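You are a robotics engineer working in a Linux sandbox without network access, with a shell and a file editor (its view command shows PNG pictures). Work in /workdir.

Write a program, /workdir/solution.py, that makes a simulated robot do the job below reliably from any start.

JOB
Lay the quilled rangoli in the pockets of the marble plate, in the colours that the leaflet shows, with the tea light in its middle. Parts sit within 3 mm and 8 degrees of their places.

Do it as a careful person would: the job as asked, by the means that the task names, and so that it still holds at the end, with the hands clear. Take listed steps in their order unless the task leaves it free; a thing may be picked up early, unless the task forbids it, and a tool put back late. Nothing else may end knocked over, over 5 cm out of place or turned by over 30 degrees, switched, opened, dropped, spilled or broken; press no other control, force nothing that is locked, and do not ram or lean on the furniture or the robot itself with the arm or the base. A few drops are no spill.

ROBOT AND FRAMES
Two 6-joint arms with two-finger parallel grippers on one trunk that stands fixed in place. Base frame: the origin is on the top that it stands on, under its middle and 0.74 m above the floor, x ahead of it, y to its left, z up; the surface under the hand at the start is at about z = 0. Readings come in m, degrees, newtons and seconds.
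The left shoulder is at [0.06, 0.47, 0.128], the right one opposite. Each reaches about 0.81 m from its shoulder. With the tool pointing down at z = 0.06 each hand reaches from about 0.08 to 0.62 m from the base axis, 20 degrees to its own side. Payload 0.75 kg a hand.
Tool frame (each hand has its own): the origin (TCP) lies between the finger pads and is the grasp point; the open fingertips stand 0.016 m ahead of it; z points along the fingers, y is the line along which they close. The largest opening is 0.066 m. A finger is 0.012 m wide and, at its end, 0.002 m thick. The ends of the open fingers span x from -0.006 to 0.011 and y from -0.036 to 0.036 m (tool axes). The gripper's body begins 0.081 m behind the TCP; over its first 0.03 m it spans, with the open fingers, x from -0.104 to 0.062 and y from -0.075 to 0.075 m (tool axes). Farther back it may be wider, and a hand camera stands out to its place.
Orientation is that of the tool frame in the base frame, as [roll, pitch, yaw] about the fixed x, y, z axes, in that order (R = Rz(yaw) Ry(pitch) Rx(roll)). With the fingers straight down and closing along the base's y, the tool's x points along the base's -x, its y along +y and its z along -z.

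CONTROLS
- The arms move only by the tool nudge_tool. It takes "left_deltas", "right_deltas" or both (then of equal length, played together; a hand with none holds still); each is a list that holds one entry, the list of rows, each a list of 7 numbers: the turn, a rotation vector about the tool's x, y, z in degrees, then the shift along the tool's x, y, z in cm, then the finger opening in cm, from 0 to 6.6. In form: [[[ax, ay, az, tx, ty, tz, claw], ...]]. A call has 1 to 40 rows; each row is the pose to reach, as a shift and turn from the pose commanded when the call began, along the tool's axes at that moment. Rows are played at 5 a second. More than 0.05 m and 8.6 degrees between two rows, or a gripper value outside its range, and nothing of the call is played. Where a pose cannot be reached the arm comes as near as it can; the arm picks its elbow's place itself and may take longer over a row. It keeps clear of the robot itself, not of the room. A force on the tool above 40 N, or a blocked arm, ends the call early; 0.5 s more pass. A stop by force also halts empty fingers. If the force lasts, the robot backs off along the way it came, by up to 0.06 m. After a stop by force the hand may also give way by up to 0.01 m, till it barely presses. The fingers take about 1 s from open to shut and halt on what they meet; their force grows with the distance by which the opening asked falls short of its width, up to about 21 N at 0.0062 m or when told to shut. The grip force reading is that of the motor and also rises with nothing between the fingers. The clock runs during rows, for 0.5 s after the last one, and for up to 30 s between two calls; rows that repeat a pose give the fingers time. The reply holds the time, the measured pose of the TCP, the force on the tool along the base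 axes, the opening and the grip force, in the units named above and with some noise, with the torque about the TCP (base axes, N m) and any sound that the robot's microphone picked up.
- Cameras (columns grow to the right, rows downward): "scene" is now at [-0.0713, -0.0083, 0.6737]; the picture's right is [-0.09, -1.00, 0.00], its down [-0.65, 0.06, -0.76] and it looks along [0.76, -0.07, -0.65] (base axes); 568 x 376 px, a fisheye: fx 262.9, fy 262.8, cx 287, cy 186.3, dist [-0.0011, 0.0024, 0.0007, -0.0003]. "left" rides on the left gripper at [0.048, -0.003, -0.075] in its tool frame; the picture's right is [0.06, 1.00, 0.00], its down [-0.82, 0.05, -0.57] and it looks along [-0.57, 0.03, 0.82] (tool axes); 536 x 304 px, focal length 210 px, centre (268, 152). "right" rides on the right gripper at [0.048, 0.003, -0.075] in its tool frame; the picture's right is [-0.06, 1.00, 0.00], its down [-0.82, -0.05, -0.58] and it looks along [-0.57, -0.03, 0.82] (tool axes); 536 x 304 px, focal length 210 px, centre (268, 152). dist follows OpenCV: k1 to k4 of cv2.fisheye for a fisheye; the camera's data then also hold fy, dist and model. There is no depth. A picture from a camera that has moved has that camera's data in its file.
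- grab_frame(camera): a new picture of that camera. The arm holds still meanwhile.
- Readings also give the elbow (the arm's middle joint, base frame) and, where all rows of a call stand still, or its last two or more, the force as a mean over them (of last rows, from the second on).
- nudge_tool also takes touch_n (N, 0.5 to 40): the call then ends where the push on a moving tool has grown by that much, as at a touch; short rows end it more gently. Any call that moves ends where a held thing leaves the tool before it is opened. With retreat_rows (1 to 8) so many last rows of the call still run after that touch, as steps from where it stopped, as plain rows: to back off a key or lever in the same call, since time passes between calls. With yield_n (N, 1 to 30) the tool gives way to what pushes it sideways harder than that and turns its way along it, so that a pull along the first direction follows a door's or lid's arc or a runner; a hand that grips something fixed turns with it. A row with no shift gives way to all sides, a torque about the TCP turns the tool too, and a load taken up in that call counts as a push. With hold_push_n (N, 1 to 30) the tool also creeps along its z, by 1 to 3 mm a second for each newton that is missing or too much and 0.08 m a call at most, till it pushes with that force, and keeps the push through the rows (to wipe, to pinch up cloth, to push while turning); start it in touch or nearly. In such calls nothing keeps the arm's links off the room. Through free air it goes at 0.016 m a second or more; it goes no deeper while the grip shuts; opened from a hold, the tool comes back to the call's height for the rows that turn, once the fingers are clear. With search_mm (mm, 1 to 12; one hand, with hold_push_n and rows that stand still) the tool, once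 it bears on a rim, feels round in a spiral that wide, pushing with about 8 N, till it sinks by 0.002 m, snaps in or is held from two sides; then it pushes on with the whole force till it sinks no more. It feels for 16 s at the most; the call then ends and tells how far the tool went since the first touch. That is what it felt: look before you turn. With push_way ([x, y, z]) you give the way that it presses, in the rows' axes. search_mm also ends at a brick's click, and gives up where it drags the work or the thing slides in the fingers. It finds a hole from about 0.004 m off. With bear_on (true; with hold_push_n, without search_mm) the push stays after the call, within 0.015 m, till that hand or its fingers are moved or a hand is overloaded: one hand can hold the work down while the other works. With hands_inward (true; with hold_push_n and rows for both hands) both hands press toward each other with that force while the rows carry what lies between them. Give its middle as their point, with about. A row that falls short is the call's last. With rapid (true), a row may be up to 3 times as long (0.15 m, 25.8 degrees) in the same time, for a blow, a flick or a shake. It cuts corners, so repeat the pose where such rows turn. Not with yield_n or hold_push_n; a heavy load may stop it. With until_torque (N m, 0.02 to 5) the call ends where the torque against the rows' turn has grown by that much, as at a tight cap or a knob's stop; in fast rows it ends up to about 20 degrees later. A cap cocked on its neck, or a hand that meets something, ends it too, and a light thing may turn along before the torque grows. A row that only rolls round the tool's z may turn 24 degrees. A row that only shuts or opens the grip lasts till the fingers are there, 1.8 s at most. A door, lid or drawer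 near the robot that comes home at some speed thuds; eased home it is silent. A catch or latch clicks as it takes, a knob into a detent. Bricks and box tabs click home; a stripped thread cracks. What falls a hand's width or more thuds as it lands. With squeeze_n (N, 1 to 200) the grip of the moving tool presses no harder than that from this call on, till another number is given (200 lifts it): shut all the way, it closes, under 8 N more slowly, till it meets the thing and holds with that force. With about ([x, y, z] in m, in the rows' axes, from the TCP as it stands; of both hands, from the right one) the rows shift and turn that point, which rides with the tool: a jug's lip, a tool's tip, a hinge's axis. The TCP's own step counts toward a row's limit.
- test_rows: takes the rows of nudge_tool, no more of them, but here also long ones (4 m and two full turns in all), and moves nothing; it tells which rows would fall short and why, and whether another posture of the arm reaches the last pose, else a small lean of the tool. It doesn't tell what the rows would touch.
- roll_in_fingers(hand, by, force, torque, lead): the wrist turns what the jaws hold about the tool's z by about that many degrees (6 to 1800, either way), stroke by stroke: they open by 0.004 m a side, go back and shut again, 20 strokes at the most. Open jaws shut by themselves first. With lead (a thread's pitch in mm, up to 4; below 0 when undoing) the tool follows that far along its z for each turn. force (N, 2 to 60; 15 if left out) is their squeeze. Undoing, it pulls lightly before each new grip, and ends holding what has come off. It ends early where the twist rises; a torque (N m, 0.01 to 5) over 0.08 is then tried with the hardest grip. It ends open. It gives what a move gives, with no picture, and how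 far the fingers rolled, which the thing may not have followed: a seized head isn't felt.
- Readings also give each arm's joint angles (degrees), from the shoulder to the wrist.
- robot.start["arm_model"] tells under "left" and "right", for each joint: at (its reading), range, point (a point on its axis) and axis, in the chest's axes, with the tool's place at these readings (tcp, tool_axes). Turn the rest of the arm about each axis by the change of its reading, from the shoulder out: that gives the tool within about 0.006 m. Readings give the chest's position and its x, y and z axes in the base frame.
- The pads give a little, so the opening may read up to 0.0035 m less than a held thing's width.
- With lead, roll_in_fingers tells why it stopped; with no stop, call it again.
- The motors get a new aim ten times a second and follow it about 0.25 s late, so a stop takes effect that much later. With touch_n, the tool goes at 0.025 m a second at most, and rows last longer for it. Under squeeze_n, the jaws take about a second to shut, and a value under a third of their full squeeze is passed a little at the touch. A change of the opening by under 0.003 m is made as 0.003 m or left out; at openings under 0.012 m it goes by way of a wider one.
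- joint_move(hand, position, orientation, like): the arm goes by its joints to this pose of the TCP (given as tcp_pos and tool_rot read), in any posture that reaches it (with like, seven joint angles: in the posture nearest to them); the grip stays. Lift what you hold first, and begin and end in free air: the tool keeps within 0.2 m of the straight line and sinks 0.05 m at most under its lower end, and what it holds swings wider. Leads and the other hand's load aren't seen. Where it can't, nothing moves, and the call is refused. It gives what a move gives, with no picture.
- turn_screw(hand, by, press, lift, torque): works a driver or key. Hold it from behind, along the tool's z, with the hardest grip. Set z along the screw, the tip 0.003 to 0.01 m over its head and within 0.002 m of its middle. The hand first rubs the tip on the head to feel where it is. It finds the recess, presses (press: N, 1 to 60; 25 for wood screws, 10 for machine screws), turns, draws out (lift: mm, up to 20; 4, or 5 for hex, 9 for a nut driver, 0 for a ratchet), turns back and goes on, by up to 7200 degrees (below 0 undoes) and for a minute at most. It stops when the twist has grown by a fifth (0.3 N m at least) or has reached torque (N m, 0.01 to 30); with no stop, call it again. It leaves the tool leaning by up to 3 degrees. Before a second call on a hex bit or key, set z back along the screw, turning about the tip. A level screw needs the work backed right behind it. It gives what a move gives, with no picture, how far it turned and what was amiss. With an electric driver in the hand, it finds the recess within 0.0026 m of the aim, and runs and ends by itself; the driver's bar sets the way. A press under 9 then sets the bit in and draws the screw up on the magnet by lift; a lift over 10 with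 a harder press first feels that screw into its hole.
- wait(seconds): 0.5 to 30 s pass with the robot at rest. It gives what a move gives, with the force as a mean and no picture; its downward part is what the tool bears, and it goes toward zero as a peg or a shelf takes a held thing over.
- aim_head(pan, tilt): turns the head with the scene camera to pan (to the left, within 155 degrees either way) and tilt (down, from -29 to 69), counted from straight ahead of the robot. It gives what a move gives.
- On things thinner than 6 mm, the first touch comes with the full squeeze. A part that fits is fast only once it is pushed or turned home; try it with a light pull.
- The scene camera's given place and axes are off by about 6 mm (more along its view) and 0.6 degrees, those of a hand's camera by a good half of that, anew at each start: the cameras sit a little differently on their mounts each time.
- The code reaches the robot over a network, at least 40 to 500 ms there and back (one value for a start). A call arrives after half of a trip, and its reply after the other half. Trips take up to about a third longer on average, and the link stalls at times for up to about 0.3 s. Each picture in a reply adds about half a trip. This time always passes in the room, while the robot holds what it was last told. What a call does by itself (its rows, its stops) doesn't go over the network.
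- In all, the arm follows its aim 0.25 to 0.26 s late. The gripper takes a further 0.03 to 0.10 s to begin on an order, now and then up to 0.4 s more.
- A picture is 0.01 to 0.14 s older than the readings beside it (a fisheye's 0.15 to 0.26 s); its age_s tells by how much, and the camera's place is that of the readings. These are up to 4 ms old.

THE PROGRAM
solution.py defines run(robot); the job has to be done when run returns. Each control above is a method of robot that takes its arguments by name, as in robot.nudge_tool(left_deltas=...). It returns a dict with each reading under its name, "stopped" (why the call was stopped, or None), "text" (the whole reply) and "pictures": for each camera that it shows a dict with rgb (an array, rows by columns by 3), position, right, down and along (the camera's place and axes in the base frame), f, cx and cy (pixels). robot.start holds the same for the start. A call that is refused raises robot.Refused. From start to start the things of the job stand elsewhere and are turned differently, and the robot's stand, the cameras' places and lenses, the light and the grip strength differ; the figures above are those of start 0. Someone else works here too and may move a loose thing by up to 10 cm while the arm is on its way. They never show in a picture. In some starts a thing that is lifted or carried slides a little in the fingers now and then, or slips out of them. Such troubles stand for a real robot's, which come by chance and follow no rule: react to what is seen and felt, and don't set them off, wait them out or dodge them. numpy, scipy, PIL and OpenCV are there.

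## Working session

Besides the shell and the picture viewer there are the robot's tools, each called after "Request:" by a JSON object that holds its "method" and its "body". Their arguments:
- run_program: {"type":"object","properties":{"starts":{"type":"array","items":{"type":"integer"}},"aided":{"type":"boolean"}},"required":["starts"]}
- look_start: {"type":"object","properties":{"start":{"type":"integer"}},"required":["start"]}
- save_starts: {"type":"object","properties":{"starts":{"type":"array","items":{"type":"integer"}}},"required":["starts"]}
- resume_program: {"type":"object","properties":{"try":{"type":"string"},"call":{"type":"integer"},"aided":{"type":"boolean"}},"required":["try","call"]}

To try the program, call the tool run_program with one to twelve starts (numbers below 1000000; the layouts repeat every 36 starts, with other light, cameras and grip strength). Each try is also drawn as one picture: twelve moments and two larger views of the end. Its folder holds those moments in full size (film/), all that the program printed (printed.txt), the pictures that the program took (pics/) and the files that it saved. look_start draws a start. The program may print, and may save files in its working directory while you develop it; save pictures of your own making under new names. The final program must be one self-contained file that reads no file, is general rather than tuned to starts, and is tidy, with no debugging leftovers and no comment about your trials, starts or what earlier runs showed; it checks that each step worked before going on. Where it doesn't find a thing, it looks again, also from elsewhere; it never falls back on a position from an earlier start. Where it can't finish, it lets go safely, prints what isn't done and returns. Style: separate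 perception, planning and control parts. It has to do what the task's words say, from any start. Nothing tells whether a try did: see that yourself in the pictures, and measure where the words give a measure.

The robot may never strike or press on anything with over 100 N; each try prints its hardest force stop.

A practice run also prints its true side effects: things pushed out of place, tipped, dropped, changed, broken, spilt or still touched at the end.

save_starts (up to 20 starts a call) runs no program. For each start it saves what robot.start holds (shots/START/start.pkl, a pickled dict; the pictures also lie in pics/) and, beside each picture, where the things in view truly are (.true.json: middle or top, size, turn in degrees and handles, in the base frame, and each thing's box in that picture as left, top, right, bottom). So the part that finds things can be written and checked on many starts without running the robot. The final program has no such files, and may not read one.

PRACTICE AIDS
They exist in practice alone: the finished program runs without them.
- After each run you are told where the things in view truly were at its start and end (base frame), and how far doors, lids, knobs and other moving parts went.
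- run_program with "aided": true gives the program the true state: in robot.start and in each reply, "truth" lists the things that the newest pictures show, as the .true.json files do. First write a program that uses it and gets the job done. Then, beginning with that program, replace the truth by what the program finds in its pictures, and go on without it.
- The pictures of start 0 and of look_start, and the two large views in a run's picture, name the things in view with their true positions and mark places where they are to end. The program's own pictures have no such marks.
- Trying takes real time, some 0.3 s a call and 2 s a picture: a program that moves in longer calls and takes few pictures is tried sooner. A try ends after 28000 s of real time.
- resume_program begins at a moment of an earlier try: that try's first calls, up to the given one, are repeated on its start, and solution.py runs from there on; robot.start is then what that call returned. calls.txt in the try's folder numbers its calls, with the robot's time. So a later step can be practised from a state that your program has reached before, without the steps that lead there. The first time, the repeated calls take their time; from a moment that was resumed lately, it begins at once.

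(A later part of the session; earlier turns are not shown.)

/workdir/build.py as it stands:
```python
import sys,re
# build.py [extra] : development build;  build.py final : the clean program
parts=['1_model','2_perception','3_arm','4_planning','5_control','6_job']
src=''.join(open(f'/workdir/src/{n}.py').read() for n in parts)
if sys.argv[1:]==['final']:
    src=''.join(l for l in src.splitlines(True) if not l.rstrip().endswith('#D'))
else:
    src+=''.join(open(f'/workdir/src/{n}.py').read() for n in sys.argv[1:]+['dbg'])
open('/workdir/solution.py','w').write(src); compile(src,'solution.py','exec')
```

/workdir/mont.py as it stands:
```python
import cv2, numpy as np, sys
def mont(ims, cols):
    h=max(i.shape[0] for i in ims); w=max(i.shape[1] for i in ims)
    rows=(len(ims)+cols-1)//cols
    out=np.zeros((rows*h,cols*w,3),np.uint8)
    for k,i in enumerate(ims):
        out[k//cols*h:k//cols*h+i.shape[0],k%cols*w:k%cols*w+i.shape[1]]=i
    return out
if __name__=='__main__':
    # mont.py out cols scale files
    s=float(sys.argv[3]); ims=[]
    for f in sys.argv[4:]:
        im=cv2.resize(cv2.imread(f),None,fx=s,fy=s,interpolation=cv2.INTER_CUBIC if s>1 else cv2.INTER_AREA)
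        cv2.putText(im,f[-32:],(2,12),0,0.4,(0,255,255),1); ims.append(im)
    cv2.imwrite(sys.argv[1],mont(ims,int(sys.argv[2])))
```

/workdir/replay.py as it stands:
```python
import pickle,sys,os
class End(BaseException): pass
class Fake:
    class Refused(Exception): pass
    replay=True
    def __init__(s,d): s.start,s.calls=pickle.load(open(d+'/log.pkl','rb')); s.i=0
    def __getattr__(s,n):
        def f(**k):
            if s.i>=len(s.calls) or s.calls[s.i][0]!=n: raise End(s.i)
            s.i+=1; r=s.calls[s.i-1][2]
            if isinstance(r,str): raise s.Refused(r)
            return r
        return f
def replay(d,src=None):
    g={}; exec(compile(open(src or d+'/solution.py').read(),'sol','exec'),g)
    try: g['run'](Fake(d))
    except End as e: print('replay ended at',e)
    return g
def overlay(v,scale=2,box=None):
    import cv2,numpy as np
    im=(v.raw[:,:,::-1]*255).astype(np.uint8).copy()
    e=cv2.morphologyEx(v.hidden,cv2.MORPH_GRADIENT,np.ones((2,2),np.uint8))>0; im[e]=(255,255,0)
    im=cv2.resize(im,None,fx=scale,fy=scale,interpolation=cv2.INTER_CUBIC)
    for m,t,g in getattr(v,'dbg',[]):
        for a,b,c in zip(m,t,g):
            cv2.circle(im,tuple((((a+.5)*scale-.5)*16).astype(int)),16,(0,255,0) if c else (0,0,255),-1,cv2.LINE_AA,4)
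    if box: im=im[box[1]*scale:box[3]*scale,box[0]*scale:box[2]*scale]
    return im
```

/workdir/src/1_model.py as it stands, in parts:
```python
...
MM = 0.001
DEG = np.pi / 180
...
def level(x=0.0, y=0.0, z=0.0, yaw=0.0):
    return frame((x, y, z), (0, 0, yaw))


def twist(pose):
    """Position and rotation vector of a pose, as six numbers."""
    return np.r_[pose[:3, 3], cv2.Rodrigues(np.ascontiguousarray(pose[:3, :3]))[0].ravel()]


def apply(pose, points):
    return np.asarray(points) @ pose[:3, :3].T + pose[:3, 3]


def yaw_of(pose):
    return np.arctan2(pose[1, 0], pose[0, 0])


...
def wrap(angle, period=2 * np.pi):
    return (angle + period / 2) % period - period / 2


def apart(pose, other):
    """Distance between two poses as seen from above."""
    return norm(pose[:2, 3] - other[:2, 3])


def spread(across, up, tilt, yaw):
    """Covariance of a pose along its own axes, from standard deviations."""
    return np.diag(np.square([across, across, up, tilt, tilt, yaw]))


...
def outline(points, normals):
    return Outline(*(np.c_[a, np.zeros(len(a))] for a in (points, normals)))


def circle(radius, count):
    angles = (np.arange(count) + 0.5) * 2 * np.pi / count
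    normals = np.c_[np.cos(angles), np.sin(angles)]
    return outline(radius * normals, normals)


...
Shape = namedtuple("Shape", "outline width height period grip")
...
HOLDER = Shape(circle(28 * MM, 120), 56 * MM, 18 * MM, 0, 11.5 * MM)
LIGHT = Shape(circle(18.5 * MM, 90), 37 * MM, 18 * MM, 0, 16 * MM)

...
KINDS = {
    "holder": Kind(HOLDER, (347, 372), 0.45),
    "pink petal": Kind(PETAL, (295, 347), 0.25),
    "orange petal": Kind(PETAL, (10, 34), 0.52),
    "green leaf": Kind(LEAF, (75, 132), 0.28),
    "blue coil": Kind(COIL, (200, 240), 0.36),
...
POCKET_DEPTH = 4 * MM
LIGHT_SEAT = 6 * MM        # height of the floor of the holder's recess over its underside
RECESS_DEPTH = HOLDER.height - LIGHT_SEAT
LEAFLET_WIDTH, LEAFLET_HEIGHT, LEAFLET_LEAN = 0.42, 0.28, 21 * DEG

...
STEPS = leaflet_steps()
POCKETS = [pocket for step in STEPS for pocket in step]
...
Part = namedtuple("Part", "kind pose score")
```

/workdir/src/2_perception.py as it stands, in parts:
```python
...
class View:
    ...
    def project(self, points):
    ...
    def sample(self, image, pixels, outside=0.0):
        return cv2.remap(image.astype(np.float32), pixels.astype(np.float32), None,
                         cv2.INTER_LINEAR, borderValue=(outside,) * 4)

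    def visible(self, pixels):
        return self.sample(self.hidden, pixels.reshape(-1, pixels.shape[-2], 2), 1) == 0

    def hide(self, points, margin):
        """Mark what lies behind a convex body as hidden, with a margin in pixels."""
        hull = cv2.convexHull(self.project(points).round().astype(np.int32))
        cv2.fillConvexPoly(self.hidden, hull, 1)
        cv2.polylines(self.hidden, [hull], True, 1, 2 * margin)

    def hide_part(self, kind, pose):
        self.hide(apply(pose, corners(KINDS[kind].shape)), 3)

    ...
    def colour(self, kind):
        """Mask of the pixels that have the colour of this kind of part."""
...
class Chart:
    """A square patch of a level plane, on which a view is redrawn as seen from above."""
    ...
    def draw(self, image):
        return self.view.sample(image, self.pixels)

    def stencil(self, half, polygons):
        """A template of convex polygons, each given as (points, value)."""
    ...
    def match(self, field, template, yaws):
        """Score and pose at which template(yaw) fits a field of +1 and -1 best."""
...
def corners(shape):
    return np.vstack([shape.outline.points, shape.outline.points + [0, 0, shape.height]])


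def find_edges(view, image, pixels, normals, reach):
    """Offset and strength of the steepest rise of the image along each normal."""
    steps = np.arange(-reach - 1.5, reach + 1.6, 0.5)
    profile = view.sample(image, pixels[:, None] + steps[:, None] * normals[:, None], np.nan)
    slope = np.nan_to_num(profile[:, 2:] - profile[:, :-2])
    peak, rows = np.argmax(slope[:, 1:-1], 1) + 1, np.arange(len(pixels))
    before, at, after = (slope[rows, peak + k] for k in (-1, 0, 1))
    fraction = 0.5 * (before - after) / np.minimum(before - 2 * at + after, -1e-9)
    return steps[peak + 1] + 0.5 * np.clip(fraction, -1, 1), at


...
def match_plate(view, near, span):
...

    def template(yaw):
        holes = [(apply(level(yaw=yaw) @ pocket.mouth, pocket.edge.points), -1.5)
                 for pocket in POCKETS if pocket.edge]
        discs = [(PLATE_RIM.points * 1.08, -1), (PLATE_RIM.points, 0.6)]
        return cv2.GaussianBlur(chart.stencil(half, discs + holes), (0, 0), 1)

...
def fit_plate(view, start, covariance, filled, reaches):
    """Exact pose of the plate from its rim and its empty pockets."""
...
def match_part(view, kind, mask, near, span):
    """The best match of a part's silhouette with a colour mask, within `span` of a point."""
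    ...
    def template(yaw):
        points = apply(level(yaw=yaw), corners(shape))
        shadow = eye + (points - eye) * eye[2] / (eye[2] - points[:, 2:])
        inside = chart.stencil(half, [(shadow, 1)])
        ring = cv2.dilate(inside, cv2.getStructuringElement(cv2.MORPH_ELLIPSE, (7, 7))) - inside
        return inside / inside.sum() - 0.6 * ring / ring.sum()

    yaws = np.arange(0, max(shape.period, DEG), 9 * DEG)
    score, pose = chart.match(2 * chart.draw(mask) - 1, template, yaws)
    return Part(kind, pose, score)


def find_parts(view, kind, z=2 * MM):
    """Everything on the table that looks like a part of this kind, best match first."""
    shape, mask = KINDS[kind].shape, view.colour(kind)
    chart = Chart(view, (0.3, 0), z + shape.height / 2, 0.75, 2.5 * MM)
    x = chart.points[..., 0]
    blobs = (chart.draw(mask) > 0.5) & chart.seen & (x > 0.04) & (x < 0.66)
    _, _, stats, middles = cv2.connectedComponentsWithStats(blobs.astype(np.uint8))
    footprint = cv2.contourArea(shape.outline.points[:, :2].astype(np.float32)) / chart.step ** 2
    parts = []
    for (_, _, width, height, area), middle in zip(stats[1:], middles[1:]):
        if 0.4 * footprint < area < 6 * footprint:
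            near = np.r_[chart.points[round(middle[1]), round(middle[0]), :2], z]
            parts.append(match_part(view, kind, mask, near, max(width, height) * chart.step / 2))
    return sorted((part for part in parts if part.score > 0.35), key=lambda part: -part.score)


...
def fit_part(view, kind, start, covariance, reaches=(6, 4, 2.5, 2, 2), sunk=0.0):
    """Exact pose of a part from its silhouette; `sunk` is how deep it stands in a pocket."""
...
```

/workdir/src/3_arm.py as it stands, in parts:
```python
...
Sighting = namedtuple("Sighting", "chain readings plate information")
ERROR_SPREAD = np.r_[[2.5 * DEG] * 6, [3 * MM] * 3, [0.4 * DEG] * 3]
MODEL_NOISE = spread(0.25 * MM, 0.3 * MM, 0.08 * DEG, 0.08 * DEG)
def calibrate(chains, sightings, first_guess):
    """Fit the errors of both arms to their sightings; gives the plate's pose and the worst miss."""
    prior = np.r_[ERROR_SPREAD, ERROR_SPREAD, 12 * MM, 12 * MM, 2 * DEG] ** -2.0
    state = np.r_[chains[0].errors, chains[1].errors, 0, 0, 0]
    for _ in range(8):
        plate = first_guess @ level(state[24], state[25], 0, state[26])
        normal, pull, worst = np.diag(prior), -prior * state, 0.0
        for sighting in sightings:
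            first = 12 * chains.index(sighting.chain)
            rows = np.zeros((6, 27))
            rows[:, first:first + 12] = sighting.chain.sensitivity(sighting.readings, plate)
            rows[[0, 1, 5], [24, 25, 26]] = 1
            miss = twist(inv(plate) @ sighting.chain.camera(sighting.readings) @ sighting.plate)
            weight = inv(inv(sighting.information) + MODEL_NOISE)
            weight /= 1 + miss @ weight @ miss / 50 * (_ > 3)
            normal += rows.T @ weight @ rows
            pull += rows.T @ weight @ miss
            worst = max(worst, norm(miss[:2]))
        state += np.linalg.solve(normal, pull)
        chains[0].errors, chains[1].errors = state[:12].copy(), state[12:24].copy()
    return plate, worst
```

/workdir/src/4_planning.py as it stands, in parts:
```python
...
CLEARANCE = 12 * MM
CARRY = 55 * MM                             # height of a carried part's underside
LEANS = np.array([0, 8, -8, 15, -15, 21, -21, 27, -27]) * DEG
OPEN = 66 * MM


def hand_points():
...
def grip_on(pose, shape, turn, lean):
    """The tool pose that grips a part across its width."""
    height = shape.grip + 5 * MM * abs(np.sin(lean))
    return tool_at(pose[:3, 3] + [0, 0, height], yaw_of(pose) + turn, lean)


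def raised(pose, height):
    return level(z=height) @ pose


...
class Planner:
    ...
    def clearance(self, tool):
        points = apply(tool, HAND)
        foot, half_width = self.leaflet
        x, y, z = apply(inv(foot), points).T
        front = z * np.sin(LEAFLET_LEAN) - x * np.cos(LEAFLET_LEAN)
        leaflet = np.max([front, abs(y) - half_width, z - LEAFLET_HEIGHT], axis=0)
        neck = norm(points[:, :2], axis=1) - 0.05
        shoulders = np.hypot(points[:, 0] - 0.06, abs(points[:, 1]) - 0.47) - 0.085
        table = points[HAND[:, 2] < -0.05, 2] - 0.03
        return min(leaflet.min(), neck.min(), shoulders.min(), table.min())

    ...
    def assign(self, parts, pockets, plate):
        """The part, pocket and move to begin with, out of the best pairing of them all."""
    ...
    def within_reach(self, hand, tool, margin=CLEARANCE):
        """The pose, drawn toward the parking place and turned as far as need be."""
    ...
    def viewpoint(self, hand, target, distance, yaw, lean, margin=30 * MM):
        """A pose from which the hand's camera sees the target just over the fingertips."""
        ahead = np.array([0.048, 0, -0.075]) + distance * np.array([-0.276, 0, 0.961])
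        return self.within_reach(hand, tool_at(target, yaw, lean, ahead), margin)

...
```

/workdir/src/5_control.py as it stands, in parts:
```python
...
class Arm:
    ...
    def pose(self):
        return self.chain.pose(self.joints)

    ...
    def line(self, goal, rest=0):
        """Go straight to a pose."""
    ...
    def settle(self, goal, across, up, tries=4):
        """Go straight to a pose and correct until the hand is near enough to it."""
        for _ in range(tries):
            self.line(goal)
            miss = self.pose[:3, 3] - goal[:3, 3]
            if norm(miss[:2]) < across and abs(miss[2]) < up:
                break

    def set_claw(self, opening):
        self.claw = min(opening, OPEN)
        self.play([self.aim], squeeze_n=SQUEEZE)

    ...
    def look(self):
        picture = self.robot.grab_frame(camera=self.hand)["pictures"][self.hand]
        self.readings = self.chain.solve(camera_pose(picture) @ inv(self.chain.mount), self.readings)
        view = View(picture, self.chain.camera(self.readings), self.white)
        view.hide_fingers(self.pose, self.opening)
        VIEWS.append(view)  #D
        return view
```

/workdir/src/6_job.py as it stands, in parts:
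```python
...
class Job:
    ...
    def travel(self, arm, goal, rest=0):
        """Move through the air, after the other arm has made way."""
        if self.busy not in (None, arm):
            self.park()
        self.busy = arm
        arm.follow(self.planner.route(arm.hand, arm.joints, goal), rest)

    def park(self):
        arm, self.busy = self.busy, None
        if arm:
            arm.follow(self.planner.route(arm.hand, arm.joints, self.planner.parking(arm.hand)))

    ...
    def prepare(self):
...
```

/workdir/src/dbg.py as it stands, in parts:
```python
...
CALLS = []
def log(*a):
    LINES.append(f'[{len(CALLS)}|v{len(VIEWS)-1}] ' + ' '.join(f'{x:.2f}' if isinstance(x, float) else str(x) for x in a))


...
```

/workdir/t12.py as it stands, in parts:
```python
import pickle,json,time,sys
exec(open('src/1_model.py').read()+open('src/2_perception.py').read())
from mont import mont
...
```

View /workdir/v/c.png

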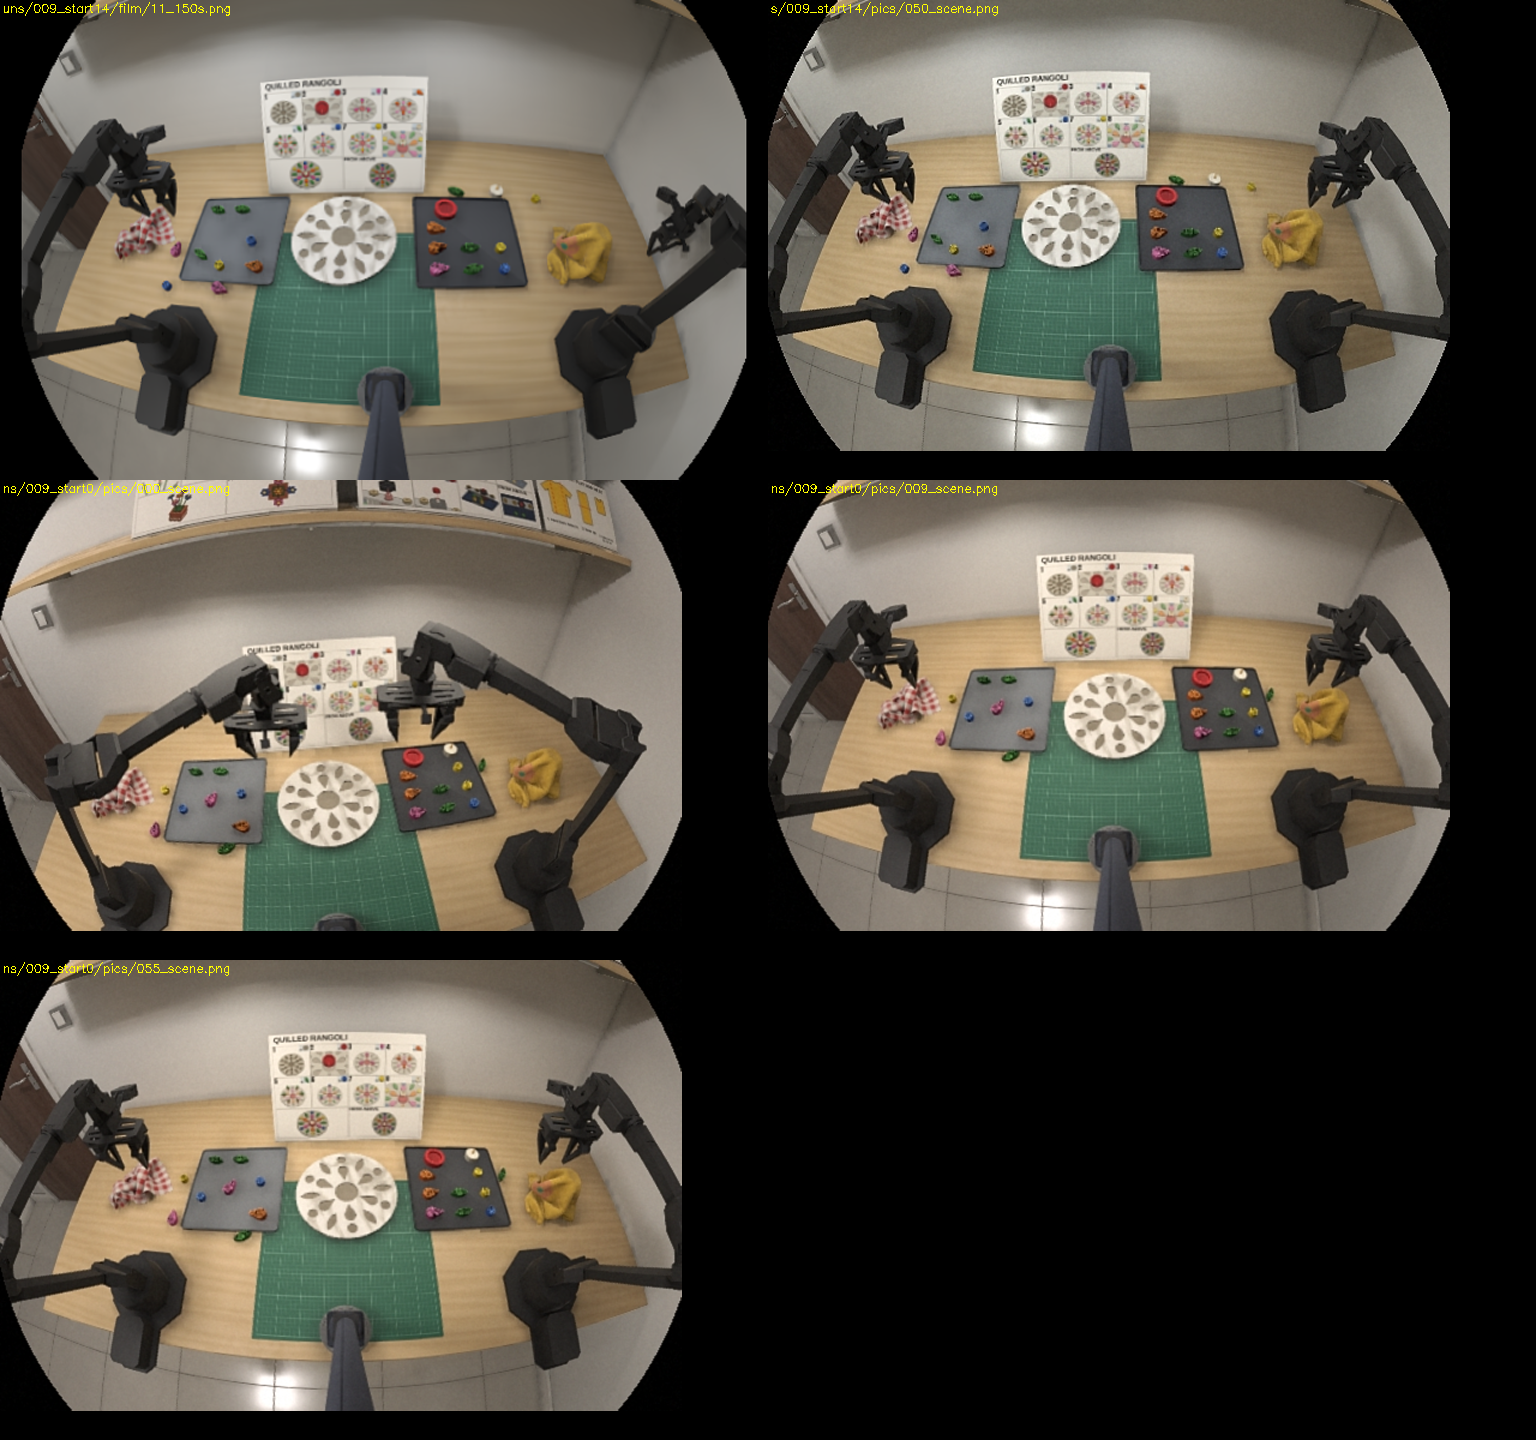

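```bash
cd /workdir; cat > t15.py <<'E'
from replay import *
import cv2, numpy as np
from mont import mont
from scipy.optimize import least_squares
np.set_printoptions(precision=2,suppress=True,linewidth=200)
ims=[]
for s,hp,tp in ((0,(.444,-.245),(.449,-.372)),(14,(.45,-.146),None)):
    g=replay(f'runs/009_start{s}'); V=g['VIEWS']; fe=g['find_edges']
    a=np.linspace(0,2*np.pi,72,endpoint=False); N=np.c_[np.cos(a),np.sin(a),0*a]
    def fit(views,x0,rings,sig):
        x=np.array(x0,float)
        for reach in (5,4,3,2,1.5,1.5):
            obs=[]
            for vi,v in enumerate(views):
                for ri,(f,sel,ch) in enumerate(rings):
                    P=f(x); u=v.project(P); n=v.project(P+N*1e-4)-u; d=np.roll(u,-1,0)-np.roll(u,1,0); nn=np.c_[d[:,1],-d[:,0]]; nn/=np.linalg.norm(nn,axis=1)[:,None]; nn*=np.sign((nn*n).sum(1))[:,None]
                    e=v.pose[:3,3]-P; face=(e*N).sum(1)/np.linalg.norm(e,axis=1)
                    k=sel(face)&v.visible(u)[0]
                    if k.sum()==0: continue
                    off,st=fe(v,ch(v),u[k],nn[k],reach); obs.append((v,f,k,u[k]+off[:,None]*nn[k],nn[k],ri))
            res=lambda x:np.concatenate([((v.project(f(x))[k]-t)*n).sum(1) for v,f,k,t,n,_ in obs]+[(x-x0)/sig])
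            x=least_squares(res,x,loss='cauchy',f_scale=.4,x_scale=1e-3).x
        print(s,x*1000,np.median(abs(res(x))))
        for v in views:
            im=cv2.resize((v.raw[:,:,::-1]*255).astype(np.uint8),None,fx=3,fy=3,interpolation=cv2.INTER_CUBIC)
            for f,_,_ in rings:
                for u in v.project(f(x))[::2]: cv2.circle(im,tuple(((u+.5)*3).astype(int)),1,(0,255,0),-1)
            c=(v.project(np.array([x[0],x[1],.014]))*3).astype(int); im=cv2.copyMakeBorder(im,200,200,200,200,0); ims.append(im[c[1]+20:c[1]+380,c[0]+20:c[0]+380])
        return x
    ring=lambda r,z:(lambda x:N*x[r]+[x[0],x[1],x[2]+(x[z] if z else 0)])
    red=lambda v:v.linear[...,0]-v.linear[...,1]
    fit(V[24:29],[*hp,.004,.028,.018,.019,.008],[(ring(3,4),lambda f:f>-2,lambda v:-red(v)),(ring(3,0),lambda f:f>.25,lambda v:-red(v)),(ring(5,4),lambda f:f>-2,red),(ring(5,6),lambda f:f<-.35,lambda v:-red(v))],np.array([1,1,1,1,1,1,1]))
    if tp:
        w=lambda v:-v.linear.min(2)
        fit([V[i] for i in (20,22,23,24,26,27)],[*tp,.004,.0185,.016],[(ring(3,4),lambda f:f>-2,w),(ring(3,0),lambda f:f>.25,w)],np.array([1,1,1,1,1]))
cv2.imwrite('v/a.png',mont(ims[:12],4))
E
python3 t15.py
```

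```text
0 [ 442.26 -248.63    4.36   27.81   17.74   19.77    8.83] 0.22592888658508686
0 [ 452.9  -364.72    5.22   18.75   17.77] 0.31796660993687065
Traceback (most recent call last):
  File "sol", line 1028, in run
  File "sol", line 989, in run
  File "sol", line 902, in travel
  File "sol", line 799, in follow
  File "sol", line 831, in play
Interrupted: stopped in row 29 (right hand): the arm was blocked (hand on something outside); the commanded pose is now the measured one

14 [ 445.12 -146.68    4.07   27.81   17.48   19.74    8.55] 0.2688970271382105
```

View /workdir/v/a.png

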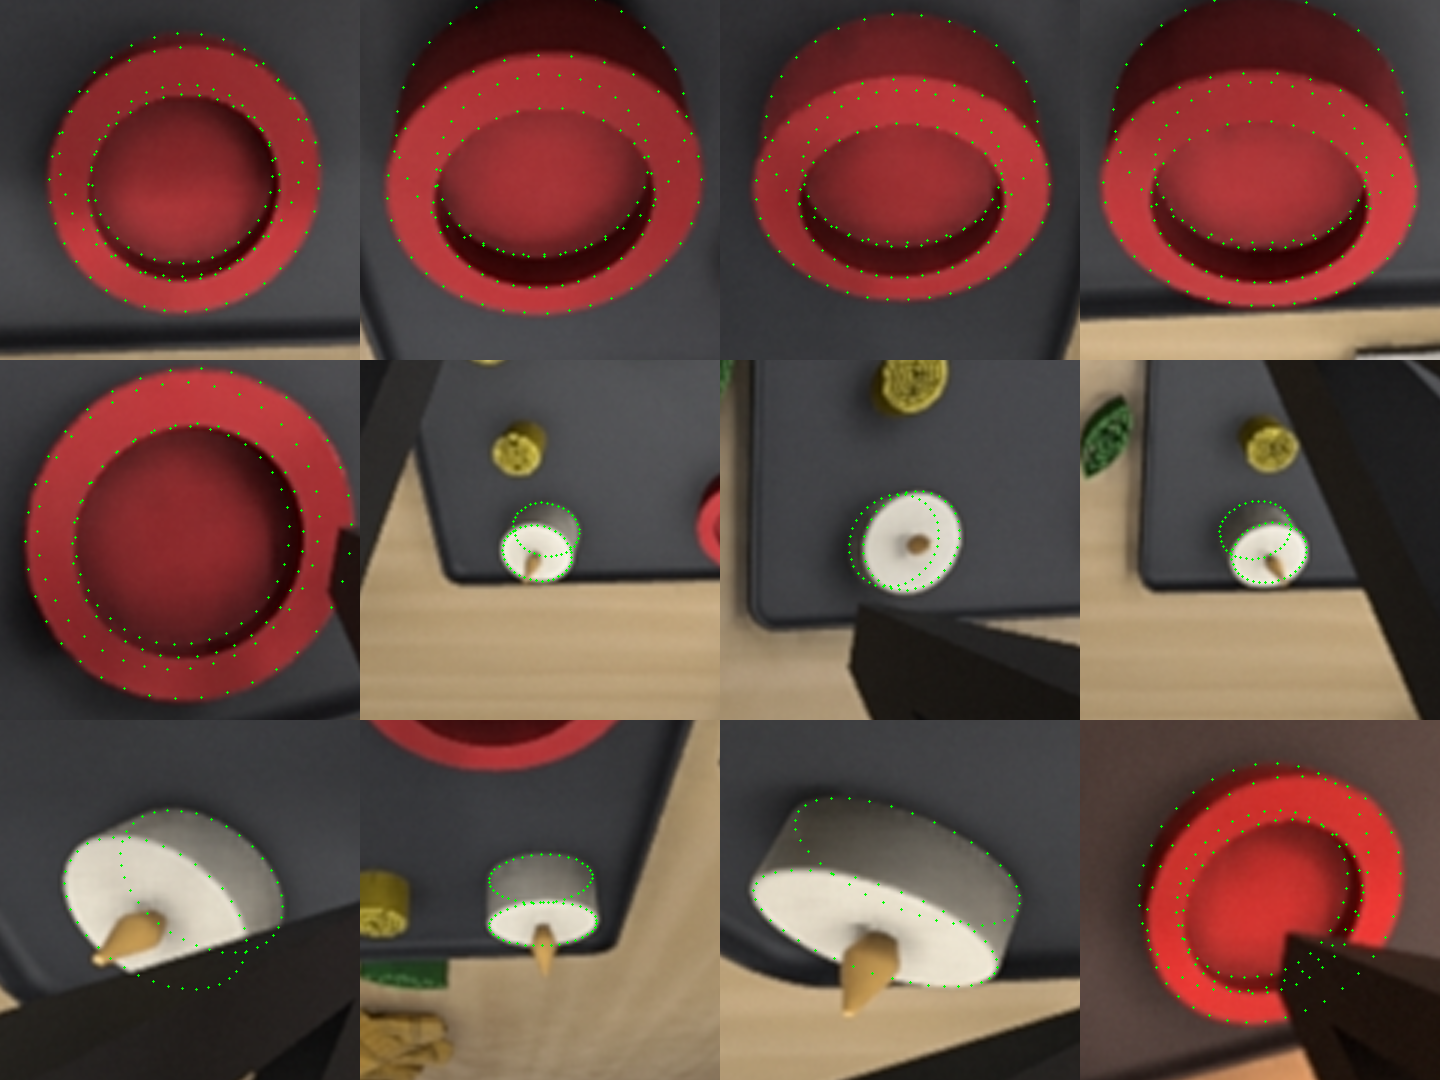

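```bash
cd /workdir; python3 - <<'E'
import re
def sub(f,a,b):
    s=open(f).read(); assert a in s,(f,a); open(f,'w').write(s.replace(a,b,1))
m='src/1_model.py'
sub(m,'LIGHT = Shape(circle(18.5 * MM, 90), 37 * MM, 18 * MM, 0, 16 * MM)','LIGHT = Shape(circle(19 * MM, 90), 38 * MM, 18 * MM, 0, 15.5 * MM)\nFLAME = np.vstack([circle(4 * MM, 12).points + [0, 0, 22 * MM], [0, 0, 18 * MM], [0, 0, 36 * MM]])')
sub(m,'''LIGHT_SEAT = 6 * MM        # height of the floor of the holder's recess over its underside
RECESS_DEPTH = HOLDER.height - LIGHT_SEAT
''','RECESS_DEPTH = 9 * MM\n')
p='src/2_perception.py'
sub(p,'''        points = apply(level(yaw=yaw), corners(shape))
        shadow = eye + (points - eye) * eye[2] / (eye[2] - points[:, 2:])
        inside = chart.stencil(half, [(shadow, 1)])
        ring = cv2.dilate(inside, cv2.getStructuringElement(cv2.MORPH_ELLIPSE, (7, 7))) - inside
        return inside / inside.sum() - 0.6 * ring / ring.sum()

    yaws = np.arange(0, max(shape.period, DEG), 9 * DEG)
    score, pose = chart.match(2 * chart.draw(mask) - 1, template, yaws)
    return Part(kind, pose, score)
''','''        inside = chart.stencil(half, [(shadow(apply(level(yaw=yaw), corners(shape))), 1)])
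        ring = cv2.dilate(inside, cv2.getStructuringElement(cv2.MORPH_ELLIPSE, (7, 7))) - inside
        if shape is LIGHT:
            top = shape.outline.points + [0, 0, shape.height]
            inside = chart.stencil(half, [(shadow(top), 1), (shadow(FLAME), 0)])
        return inside / inside.sum() - 0.6 * ring / ring.sum()

    yaws = np.arange(0, max(shape.period, DEG), 9 * DEG)
    score, pose = chart.match(2 * chart.draw(mask) - 1, template, yaws)
    if shape is LIGHT and not flame_seen(view, pose):
        score = 0.0
    return Part(kind, pose, score)


def flame_seen(view, pose):
    hue, saturation, _ = view.sample(view.hsv, view.project(apply(pose, FLAME))[None])[0].T
    foot = view.sample(view.hsv, view.project(apply(pose, [[[0, 0, 22 * MM]]])))[0, 0]
    return 15 < foot[0] < 55 and foot[1] > 0.25
'''.replace('''    hue, saturation, _ = view.sample(view.hsv, view.project(apply(pose, FLAME))[None])[0].T
    foot = view.sample(view.hsv, view.project(apply(pose, [[[0, 0, 22 * MM]]])))[0, 0]
    return 15 < foot[0] < 55 and foot[1] > 0.25
''','''    pixel = view.project(apply(pose, [[[0, 0, 22 * MM]]]))
    hue, saturation, _ = view.sample(view.hsv, pixel)[0, 0]
    return 15 < hue < 55 and saturation > 0.25
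'''))
sub(p,'''    def template(yaw):
        inside =''','''    def shadow(points):
        return eye + (points - eye) * eye[2] / (eye[2] - points[:, 2:])

    def template(yaw):
        inside =''')
sub(p,'''    x = chart.points[..., 0]
    blobs = (chart.draw(mask) > 0.5) & chart.seen & (x > 0.04) & (x < 0.66)
''','''    blobs = (chart.draw(mask) > 0.5) & chart.seen
''')
sub(p,'''chart = Chart(view, (0.3, 0), z + shape.height / 2, 0.75, 2.5 * MM)''','''chart = Chart(view, view.pose[:2, 3], z + shape.height / 2, 1.5 * view.pose[2, 3], 2 * MM)''')
sub(p,'''    return sorted((part for part in parts if part.score > 0.35), key=lambda part: -part.score)''','''    return [part for part in parts if part.score > 0.35]''')
sub(p,'this kind, best match first.','this kind.')
a='src/3_arm.py'
sub(a,'[3 * MM] * 3,','3 * MM, 3 * MM, 7 * MM,')
sub(a,'''    for _ in range(8):
        plate''','''    for robust in [0] * 4 + [1] * 4:
        plate''')
sub(a,'miss @ weight @ miss / 50 * (_ > 3)','robust * miss @ weight @ miss / 50')
l='src/4_planning.py'
sub(l,'CARRY = 55 * MM ','CARRY = 60 * MM ')
sub(l,'''        return min(leaflet.min(), neck.min(), shoulders.min(), table.min())''','''        walls = np.minimum(WALL_BEHIND - x, WALL_BESIDE - abs(points[:, 1] - foot[1, 3]))
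        return np.concatenate([leaflet, neck, shoulders, table, walls]).min()

    def in_work_area(self, point):
        """Whether a part may lie at this point: on the table, and not behind the leaflet."""
        foot, half_width = self.leaflet
        x, y, _ = apply(inv(foot), point)
        return point[0] > 0.03 and abs(y) < 0.74 and x < (0.14 if abs(y) > half_width else 0)''')
sub(l,'OPEN = 66 * MM\n','OPEN = 66 * MM\nWALL_BEHIND, WALL_BESIDE = 0.22, 0.81       # room for the hands, from the leaflet\'s foot\n')
E
cat >> src/6_job.py <<'E'

    def look_for_parts(self, arm, spot, turn=0.0):
        """Look down on a spot of the table and note the loose parts around it."""
        arm.claw = OPEN
        self.travel(arm, self.planner.viewpoint(arm.hand, (*spot, 0), 0.3, turn, 16 * DEG), rest=2)
        view = arm.look()
        self.hide_filled(view)
        view.hide(leaflet_corners(*self.planner.leaflet), 2)
        for kind in {pocket.kind for pocket in POCKETS if pocket not in self.filled}:
            for part in find_parts(view, kind):
                twins = [old for old in self.loose
                         if old.kind == kind and apart(old.pose, part.pose) < 25 * MM]
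                if self.planner.in_work_area(part.pose[:3, 3]) and all(t.score < part.score for t in twins):
                    self.loose = [old for old in self.loose if not any(old is t for t in twins)] + [part]

    def hide_filled(self, view):
        for pocket in self.filled:
            view.hide_part(pocket.kind, self.plate @ pocket.seat)

    def sweep(self):
        self.loose = []
        for arm in sorted(self.arms.values(), key=lambda arm: arm is not self.busy):
            side = np.sign(arm.chain.shoulder[1])
            for x, y in ((0.24, 0.5), (0.42, 0.48), (0.4, 0.26), (0.2, 0.26)):
                self.look_for_parts(arm, (x, y * side))
        for k in KINDS: log('loose', k, *[f'{p.score:.2f}@{p.pose[0,3]:.3f},{p.pose[1,3]:.3f}' for p in sorted(self.loose, key=lambda p: -p.score) if p.kind == k])  #D

    def inspect(self, arm, part, covariance):
        """Find a loose part in a close view; gives it with its pose's covariance, or None."""
        view = arm.look()
        self.hide_filled(view)
        shape = KINDS[part.kind].shape
        rough = match_part(view, part.kind, view.colour(part.kind), part.pose[:3, 3], 20 * MM)
        if covariance is None or apart(rough.pose, part.pose) > 4 * MM:
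            start, covariance = rough.pose, spread(4 * MM, 4 * MM, 0.3 * DEG, 10 * DEG if shape.period else DEG)
        else:
            start = part.pose
        fit = fit_part(view, part.kind, start, covariance)
        log('inspect', part.kind, rough.score, fit.count, fit.share, twist(fit.pose) * U)  #D
        if rough.score < 0.5 or fit.share < 0.5:
            return None, None
        covariance = inv(inv(covariance) + fit.information) + spread(0.15 * MM, 0.15 * MM, 0, 0.1 * DEG)
        return Part(part.kind, fit.pose, rough.score), covariance

    def pick(self, part, move):
        """Grip a loose part and lift it; gives its pose in the tool's frame, or None."""
        arm, shape = self.arms[move.hand], KINDS[part.kind].shape
        arm.claw = OPEN
        tool = grip_on(part.pose, shape, move.pick_turn, move.lean)
        self.travel(arm, self.planner.within_reach(arm.hand, raised(tool, CARRY)), rest=3)
        part, covariance = self.inspect(arm, part, None)
        if part is None:
            return None
        tool = grip_on(part.pose, shape, move.pick_turn, move.lean)
        arm.line(raised(tool, 17 * MM), rest=3)
        part, covariance = self.inspect(arm, part, covariance)
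        if part is None:
            return None
        tool = grip_on(part.pose, shape, move.pick_turn, move.lean)
        arm.claw = min(shape.width + 14 * MM, OPEN)
        arm.settle(raised(tool, 12 * MM), 1.5 * MM, 4 * MM, 2)
        arm.settle(tool, 1.2 * MM, 0.8 * MM)
        log('at grip', twist(inv(tool) @ arm.pose) * U)  #D
        arm.set_claw(0)
        held = inv(arm.pose) @ part.pose
        held[1, 3] = 0
        log('gripped', arm.opening * 1000, CALLS[-1][2][arm.hand + '_gripper_force'], twist(inv(tool) @ arm.pose) * U)  #D
        arm.line(self.planner.within_reach(arm.hand, raised(arm.pose, CARRY)))
        log('lifted', arm.opening * 1000)  #D
        return held

    def place(self, kind, held, pocket, move):
        arm, shape = self.arms[move.hand], KINDS[kind].shape
        planned = grip_on(self.plate @ pocket.seat, shape, move.place_turn, move.lean)
        self.travel(arm, self.planner.within_reach(arm.hand, raised(planned, CARRY - 8 * MM)))
        arm.line(raised(planned, pocket.depth + 17 * MM), rest=4)
        view = arm.look()
        fit = fit_part(view, kind, arm.pose @ held, spread(2 * MM, 0.7 * MM, 1 * DEG, 4 * DEG if shape.period else 0.1 * DEG))
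        log('held', fit.count, fit.share, twist(inv(arm.pose @ held) @ fit.pose) * U, 'y', (inv(arm.pose) @ fit.pose)[1, 3] * 1000, 'w', arm.opening * 1000)  #D
        held = inv(arm.pose) @ fit.pose
        view.hide_part(kind, fit.pose)
        self.hide_filled(view)
        fit = fit_plate(view, self.plate, 9 * MODEL_NOISE, self.filled, (5, 3, 2, 1.5, 1.5))
        log('plate', fit.count, fit.share, twist(inv(self.plate) @ fit.pose) * U)  #D
        seat = fit.pose @ pocket.seat
        now = yaw_of(inv(seat) @ arm.pose @ held)
        seat = seat @ level(yaw=now - (wrap(now, shape.period) if shape.period else 0))
        tool = seat @ inv(held)

        def offset():
            return twist(inv(seat) @ arm.pose @ held)

        for height in (7 * MM, 3.5 * MM):
            arm.line(raised(tool, pocket.depth + height))
            log('  down', offset() * U)  #D
        for _ in range(4):
            arm.line(raised(tool, min(offset()[2], pocket.depth + 2 * MM)))
            log('  trim', offset() * U)  #D
            if norm(offset()[:2]) < 0.35 * MM:
                break
        for _ in range(7):
            arm.line(raised(tool, max(offset()[2] - 2.5 * MM, -1.5 * MM)))
            log('  in  ', offset() * U, arm.sag / DEG)  #D
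            if offset()[2] < 0.8 * MM:
                break
        arm.set_claw(shape.width + 9 * MM)
        log('  open', offset() * U, arm.opening * 1000)  #D
        arm.line(raised(arm.pose, 20 * MM), rest=2)
        log('  up  ', offset() * U)  #D
        view = arm.look()
        fit = fit_part(view, kind, seat, spread(2 * MM, 2 * MM, 0.3 * DEG, 4 * DEG), sunk=pocket.depth)
        log('check', fit.count, fit.share, twist(inv(seat) @ fit.pose) * U)  #D
        self.filled.append(pocket)
        arm.line(self.planner.within_reach(arm.hand, raised(arm.pose, CARRY - 28 * MM)))


def run(robot):
    job = Job(robot)
    job.prepare()
    job.sweep()
    for step in STEPS:
        pockets = list(step)
        while pockets:
            parts = sorted((p for p in job.loose if p.kind == step[0].kind), key=lambda p: -p.score)[:len(pockets)]
            if not parts:
                break
            part, pocket, move = job.planner.assign(parts, pockets, job.plate)
            job.loose = [p for p in job.loose if p is not part]
            pockets.remove(pocket)
            log('==', part.kind, move)  #D
            if move.hand:
                held = job.pick(part, move)
                if held is not None:
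                    job.place(part.kind, held, pocket, move)
    job.park()
E
cat >> src/2_perception.py <<'E'


def leaflet_corners(foot, half_width):
    top = LEAFLET_HEIGHT * np.tan(LEAFLET_LEAN), LEAFLET_HEIGHT
    return apply(foot, [(x, y, z) for x, z in ((0, 0), top) for y in (-half_width, half_width)])
E
python3 build.py
```

```text
(no output)
```

Request:
{"method": "run_program", "body": {"starts": [2]}}

```text
start 2: the program ran to its end; ended at 161 s after 86 calls; force stops 1, the hardest at 51 N; side effects: rg tray l is still touched; picture: runs/010_start2/film.png
truly, at the start (base frame, m): marble rangoli plate middle [0.27, -0.002, 0.007], turned -93.0 degrees; large quilled petal middle [0.281, 0.285, 0.012], turned -81.0 degrees; large quilled leaf middle [0.289, 0.427, 0.008], turned -9.0 degrees; large quilled coil middle [0.334, 0.298, 0.012], turned -59.0 degrees; large quilled petal middle [0.224, 0.209, 0.012], turned -93.0 degrees; large quilled leaf middle [0.396, 0.285, 0.012], turned -93.0 degrees; large quilled coil middle [0.344, 0.22, 0.012], turned -152.0 degrees; large quilled petal middle [0.224, 0.285, 0.012], turned -76.0 degrees; large quilled leaf middle [0.396, 0.361, 0.012], turned 83.0 degrees; large quilled coil middle [0.27, 0.369, 0.012], turned -17.0 degrees; large quilled petal middle [0.281, -0.219, 0.012], turned 101.0 degrees; large quilled leaf middle [0.224, -0.295, 0.012], turned -80.0 degrees; large quilled coil middle [0.281, -0.371, 0.012], turned -90.0 degrees; large quilled petal middle [0.224, -0.219, 0.012], turned 95.0 degrees; large quilled leaf middle [0.281, -0.295, 0.012], turned -88.0 degrees; large quilled coil middle [0.224, -0.371, 0.012], turned -96.0 degrees
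truly, at the end (base frame, m): marble rangoli plate middle [0.27, -0.002, 0.007], turned -93.0 degrees; large quilled petal middle [0.285, 0.284, 0.012], turned -87.0 degrees; large quilled leaf middle [0.289, 0.427, 0.008], turned -9.0 degrees; large quilled coil middle [0.344, 0.298, 0.012], turned -59.0 degrees; large quilled petal middle [0.235, 0.209, 0.012], turned -93.0 degrees; large quilled leaf middle [0.406, 0.286, 0.012], turned -92.0 degrees; large quilled coil middle [0.355, 0.221, 0.012], turned -152.0 degrees; large quilled petal middle [0.231, 0.284, 0.012], turned -76.0 degrees; large quilled leaf middle [0.406, 0.362, 0.012], turned 83.0 degrees; large quilled coil middle [0.28, 0.369, 0.012], turned -16.0 degrees; large quilled petal middle [0.281, -0.219, 0.012], turned 101.0 degrees; large quilled leaf middle [0.224, -0.295, 0.012], turned -80.0 degrees; large quilled coil middle [0.281, -0.371, 0.012], turned -90.0 degrees; large quilled petal middle [0.224, -0.219, 0.012], turned 95.0 degrees; large quilled leaf middle [0.281, -0.295, 0.012], turned -88.0 degrees; large quilled coil middle [0.224, -0.371, 0.012], turned -96.0 degrees
Traceback (most recent call last):
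  File "solution.py", line 1169, in run
    _run(Rec(robot))
    ~~~~^^^^^^^^^^^^
  File "solution.py", line 1129, in run
    held = job.pick(part, move)
  File "solution.py", line 1058, in pick
    arm.settle(raised(tool, 12 * MM), 1.5 * MM, 4 * MM, 2)
    ~~~~~~~~~~^^^^^^^^^^^^^^^^^^^^^^^^^^^^^^^^^^^^^^^^^^^^
  File "solution.py", line 870, in settle
    self.line(goal)
    ~~~~~~~~~^^^^^^
  File "solution.py", line 865, in line
    self.follow(path, rest)
    ~~~~~~~~~~~^^^^^^^^^^^^
  File "solution.py", line 823, in follow
    self.play(aims[1:] + [aims[-1]] * rest, **options)
    ~~~~~~~~~^^^^^^^^^^^^^^^^^^^^^^^^^^^^^^^^^^^^^^^^^
  File "solution.py", line 855, in play
    raise Interrupted(reply["stopped"])
<run_path>.Interrupted: stopped in row 2 (left hand): the force on the tool passed its limit at 51 N (the readings are from after the stop); the commanded pose is now the measured one

cpu 24 calls 86 views 30
```

```bash
cd /workdir; grep -v sight runs/010_start2/trace.txt | cut -c1-170 | head -130
```

```text
[36|v14] calib 0.93 [273.24  -1.21  14.     0.     0.    -3.3 ] [ 0.08  0.06 -0.12 -0.14 -0.51 -0.12 -0.36  0.03 -0.53  0.34 -0.36 -0.18] [ 0.41 -0.01 -0.09 -1.11 -0.39  
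[57|v23] loose holder 0.93@0.400,-0.241
[57|v23] loose pink petal 0.88@0.230,0.275 0.87@0.288,0.276 0.85@0.227,-0.209
[57|v23] loose orange petal 0.81@0.340,-0.209 0.79@0.284,-0.210 0.78@0.227,0.197
[57|v23] loose green leaf 0.90@0.345,-0.354 0.87@0.227,-0.294 0.85@0.285,-0.295 0.77@0.401,0.281 0.75@0.401,0.360 0.67@0.294,0.426
[57|v23] loose blue coil 0.91@0.230,-0.368 0.88@0.338,0.298 0.82@0.274,0.369
[57|v23] loose yellow coil 0.84@0.333,-0.458 0.68@0.348,0.219 0.62@0.281,-0.580 0.61@0.213,-0.568 0.57@0.284,-0.372 0.47@0.324,-0.595
[57|v23] loose tea light 0.90@0.415,-0.367
[57|v23] == holder Move(cost=np.float64(0.15749171902719408), hand='right', pick_turn=np.float64(1.0471975511965976), place_turn=np.float64(1.0471975511965976), lean=np.f
[59|v24] inspect holder 0.92 75 0.62 [ 399.03 -245.53    0.65   -0.05    0.02   -0.  ]
[61|v25] inspect holder 0.80 89 0.74 [ 398.51 -246.22    3.09   -0.24    0.04   -0.01]
[64|v25] at grip [-0.02  0.64  0.15 -0.16 -0.04  0.  ]
[65|v25] gripped 55.40 9.80 [ 0.45  0.71  1.63 -0.07 -0.05  0.09]
[66|v25] lifted 55.40
[69|v26] held 63 0.72 [-1.49 -0.24  1.13  0.53 -0.18 -0.  ] y 1.17 w 55.40
[69|v26] plate 249 0.99 [ 0.24 -0.07 -0.06 -0.02 -0.1  -0.02]
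[70|v26]   down [ 0.15  0.83 12.61  0.15 -0.   -0.31]
[71|v26]   down [ 0.23 -0.17  7.62  0.1  -0.08 -0.07]
[72|v26]   trim [ 0.12 -0.47  4.12 -0.21 -0.02 -0.06]
[73|v26]   trim [-0.78 -0.01  4.3  -0.11  0.16 -0.07]
[74|v26]   trim [-0.59  0.1   4.4  -0.11  0.16 -0.07]
[75|v26]   trim [-0.37  0.05  4.5  -0.03  0.11 -0.06]
[76|v26]   in   [-0.5  -0.25  0.42  0.18 -0.11  0.29] [ 0.15  1.03  0.65  0.16 -0.09  0.18]
[77|v26]   open [-0.6  -0.16  0.52  0.18 -0.11  0.29] 65.30
[78|v26]   up   [ 1.02 -1.35 18.24 -0.06 -0.14  0.16]
[79|v27] check 86 0.72 [-0.04 -0.49 -0.79 -0.11 -0.14  0.03]
[80|v27] == pink petal Move(cost=np.float64(0.8823176869249019), hand='left', pick_turn=np.float64(3.141592653589793), place_turn=np.float64(3.141592653589793), lean=np.f
[83|v28] inspect pink petal 0.93 51 0.53 [283.84 286.5  -21.09   0.01   0.08 -85.8 ]
[85|v29] inspect pink petal 0.63 70 0.73 [284.23 302.09 -26.54   0.04   0.16 -81.37]
[86|v29] STOPPED stopped in row 2 (left hand): the force on the tool passed its limit at 51 N (the readings are from after the stop); the commanded pose is now the measur
Traceback (most recent call last):
  File "solution.py", line 1169, in run
    _run(Rec(robot))
    ~~~~^^^^^^^^^^^^
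  File "solution.py", line 1129, in run
    held = job.pick(part, move)
  File "solution.py", line 1058, in pick
    arm.settle(raised(tool, 12 * MM), 1.5 * MM, 4 * MM, 2)
    ~~~~~~~~~~^^^^^^^^^^^^^^^^^^^^^^^^^^^^^^^^^^^^^^^^^^^^
  File "solution.py", line 870, in settle
    self.line(goal)
    ~~~~~~~~~^^^^^^
  File "solution.py", line 865, in line
    self.follow(path, rest)
    ~~~~~~~~~~~^^^^^^^^^^^^
  File "solution.py", line 823, in follow
    self.play(aims[1:] + [aims[-1]] * rest, **options)
    ~~~~~~~~~^^^^^^^^^^^^^^^^^^^^^^^^^^^^^^^^^^^^^^^^^
  File "solution.py", line 855, in play
    raise Interrupted(reply["stopped"])
<run_path>.Interrupted: stopped in row 2 (left hand): the force on the tool passed its limit at 51 N (the readings are from after the stop); the commanded pose is now the
```

```bash
cd /workdir; cat > ov.py <<'E'
# ov.py run scale box views...   (uses the run's own solution.py unless SRC is set)
from replay import *
import cv2
from mont import mont
g=replay('runs/'+sys.argv[1],os.environ.get('SRC')); V=g['VIEWS']; sc=int(sys.argv[2]); box=None if sys.argv[3]=='-' else eval(sys.argv[3])
ims=[overlay(V[int(i)],sc,box) for i in sys.argv[4:]]
for im,i in zip(ims,sys.argv[4:]): cv2.putText(im,i,(2,14),0,.5,(0,255,255))
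cv2.imwrite('v/a.png',mont(ims,max(1,min(len(ims),1650//ims[0].shape[1]))))
if os.environ.get('SRC'): open('v/trace.txt','w').write('\n'.join(g['LINES']))
E
python3 ov.py 010_start2 3 180,20,360,200 24 25 26 27 28 29 2>&1 | tail -1
```

```text
(no output)
```

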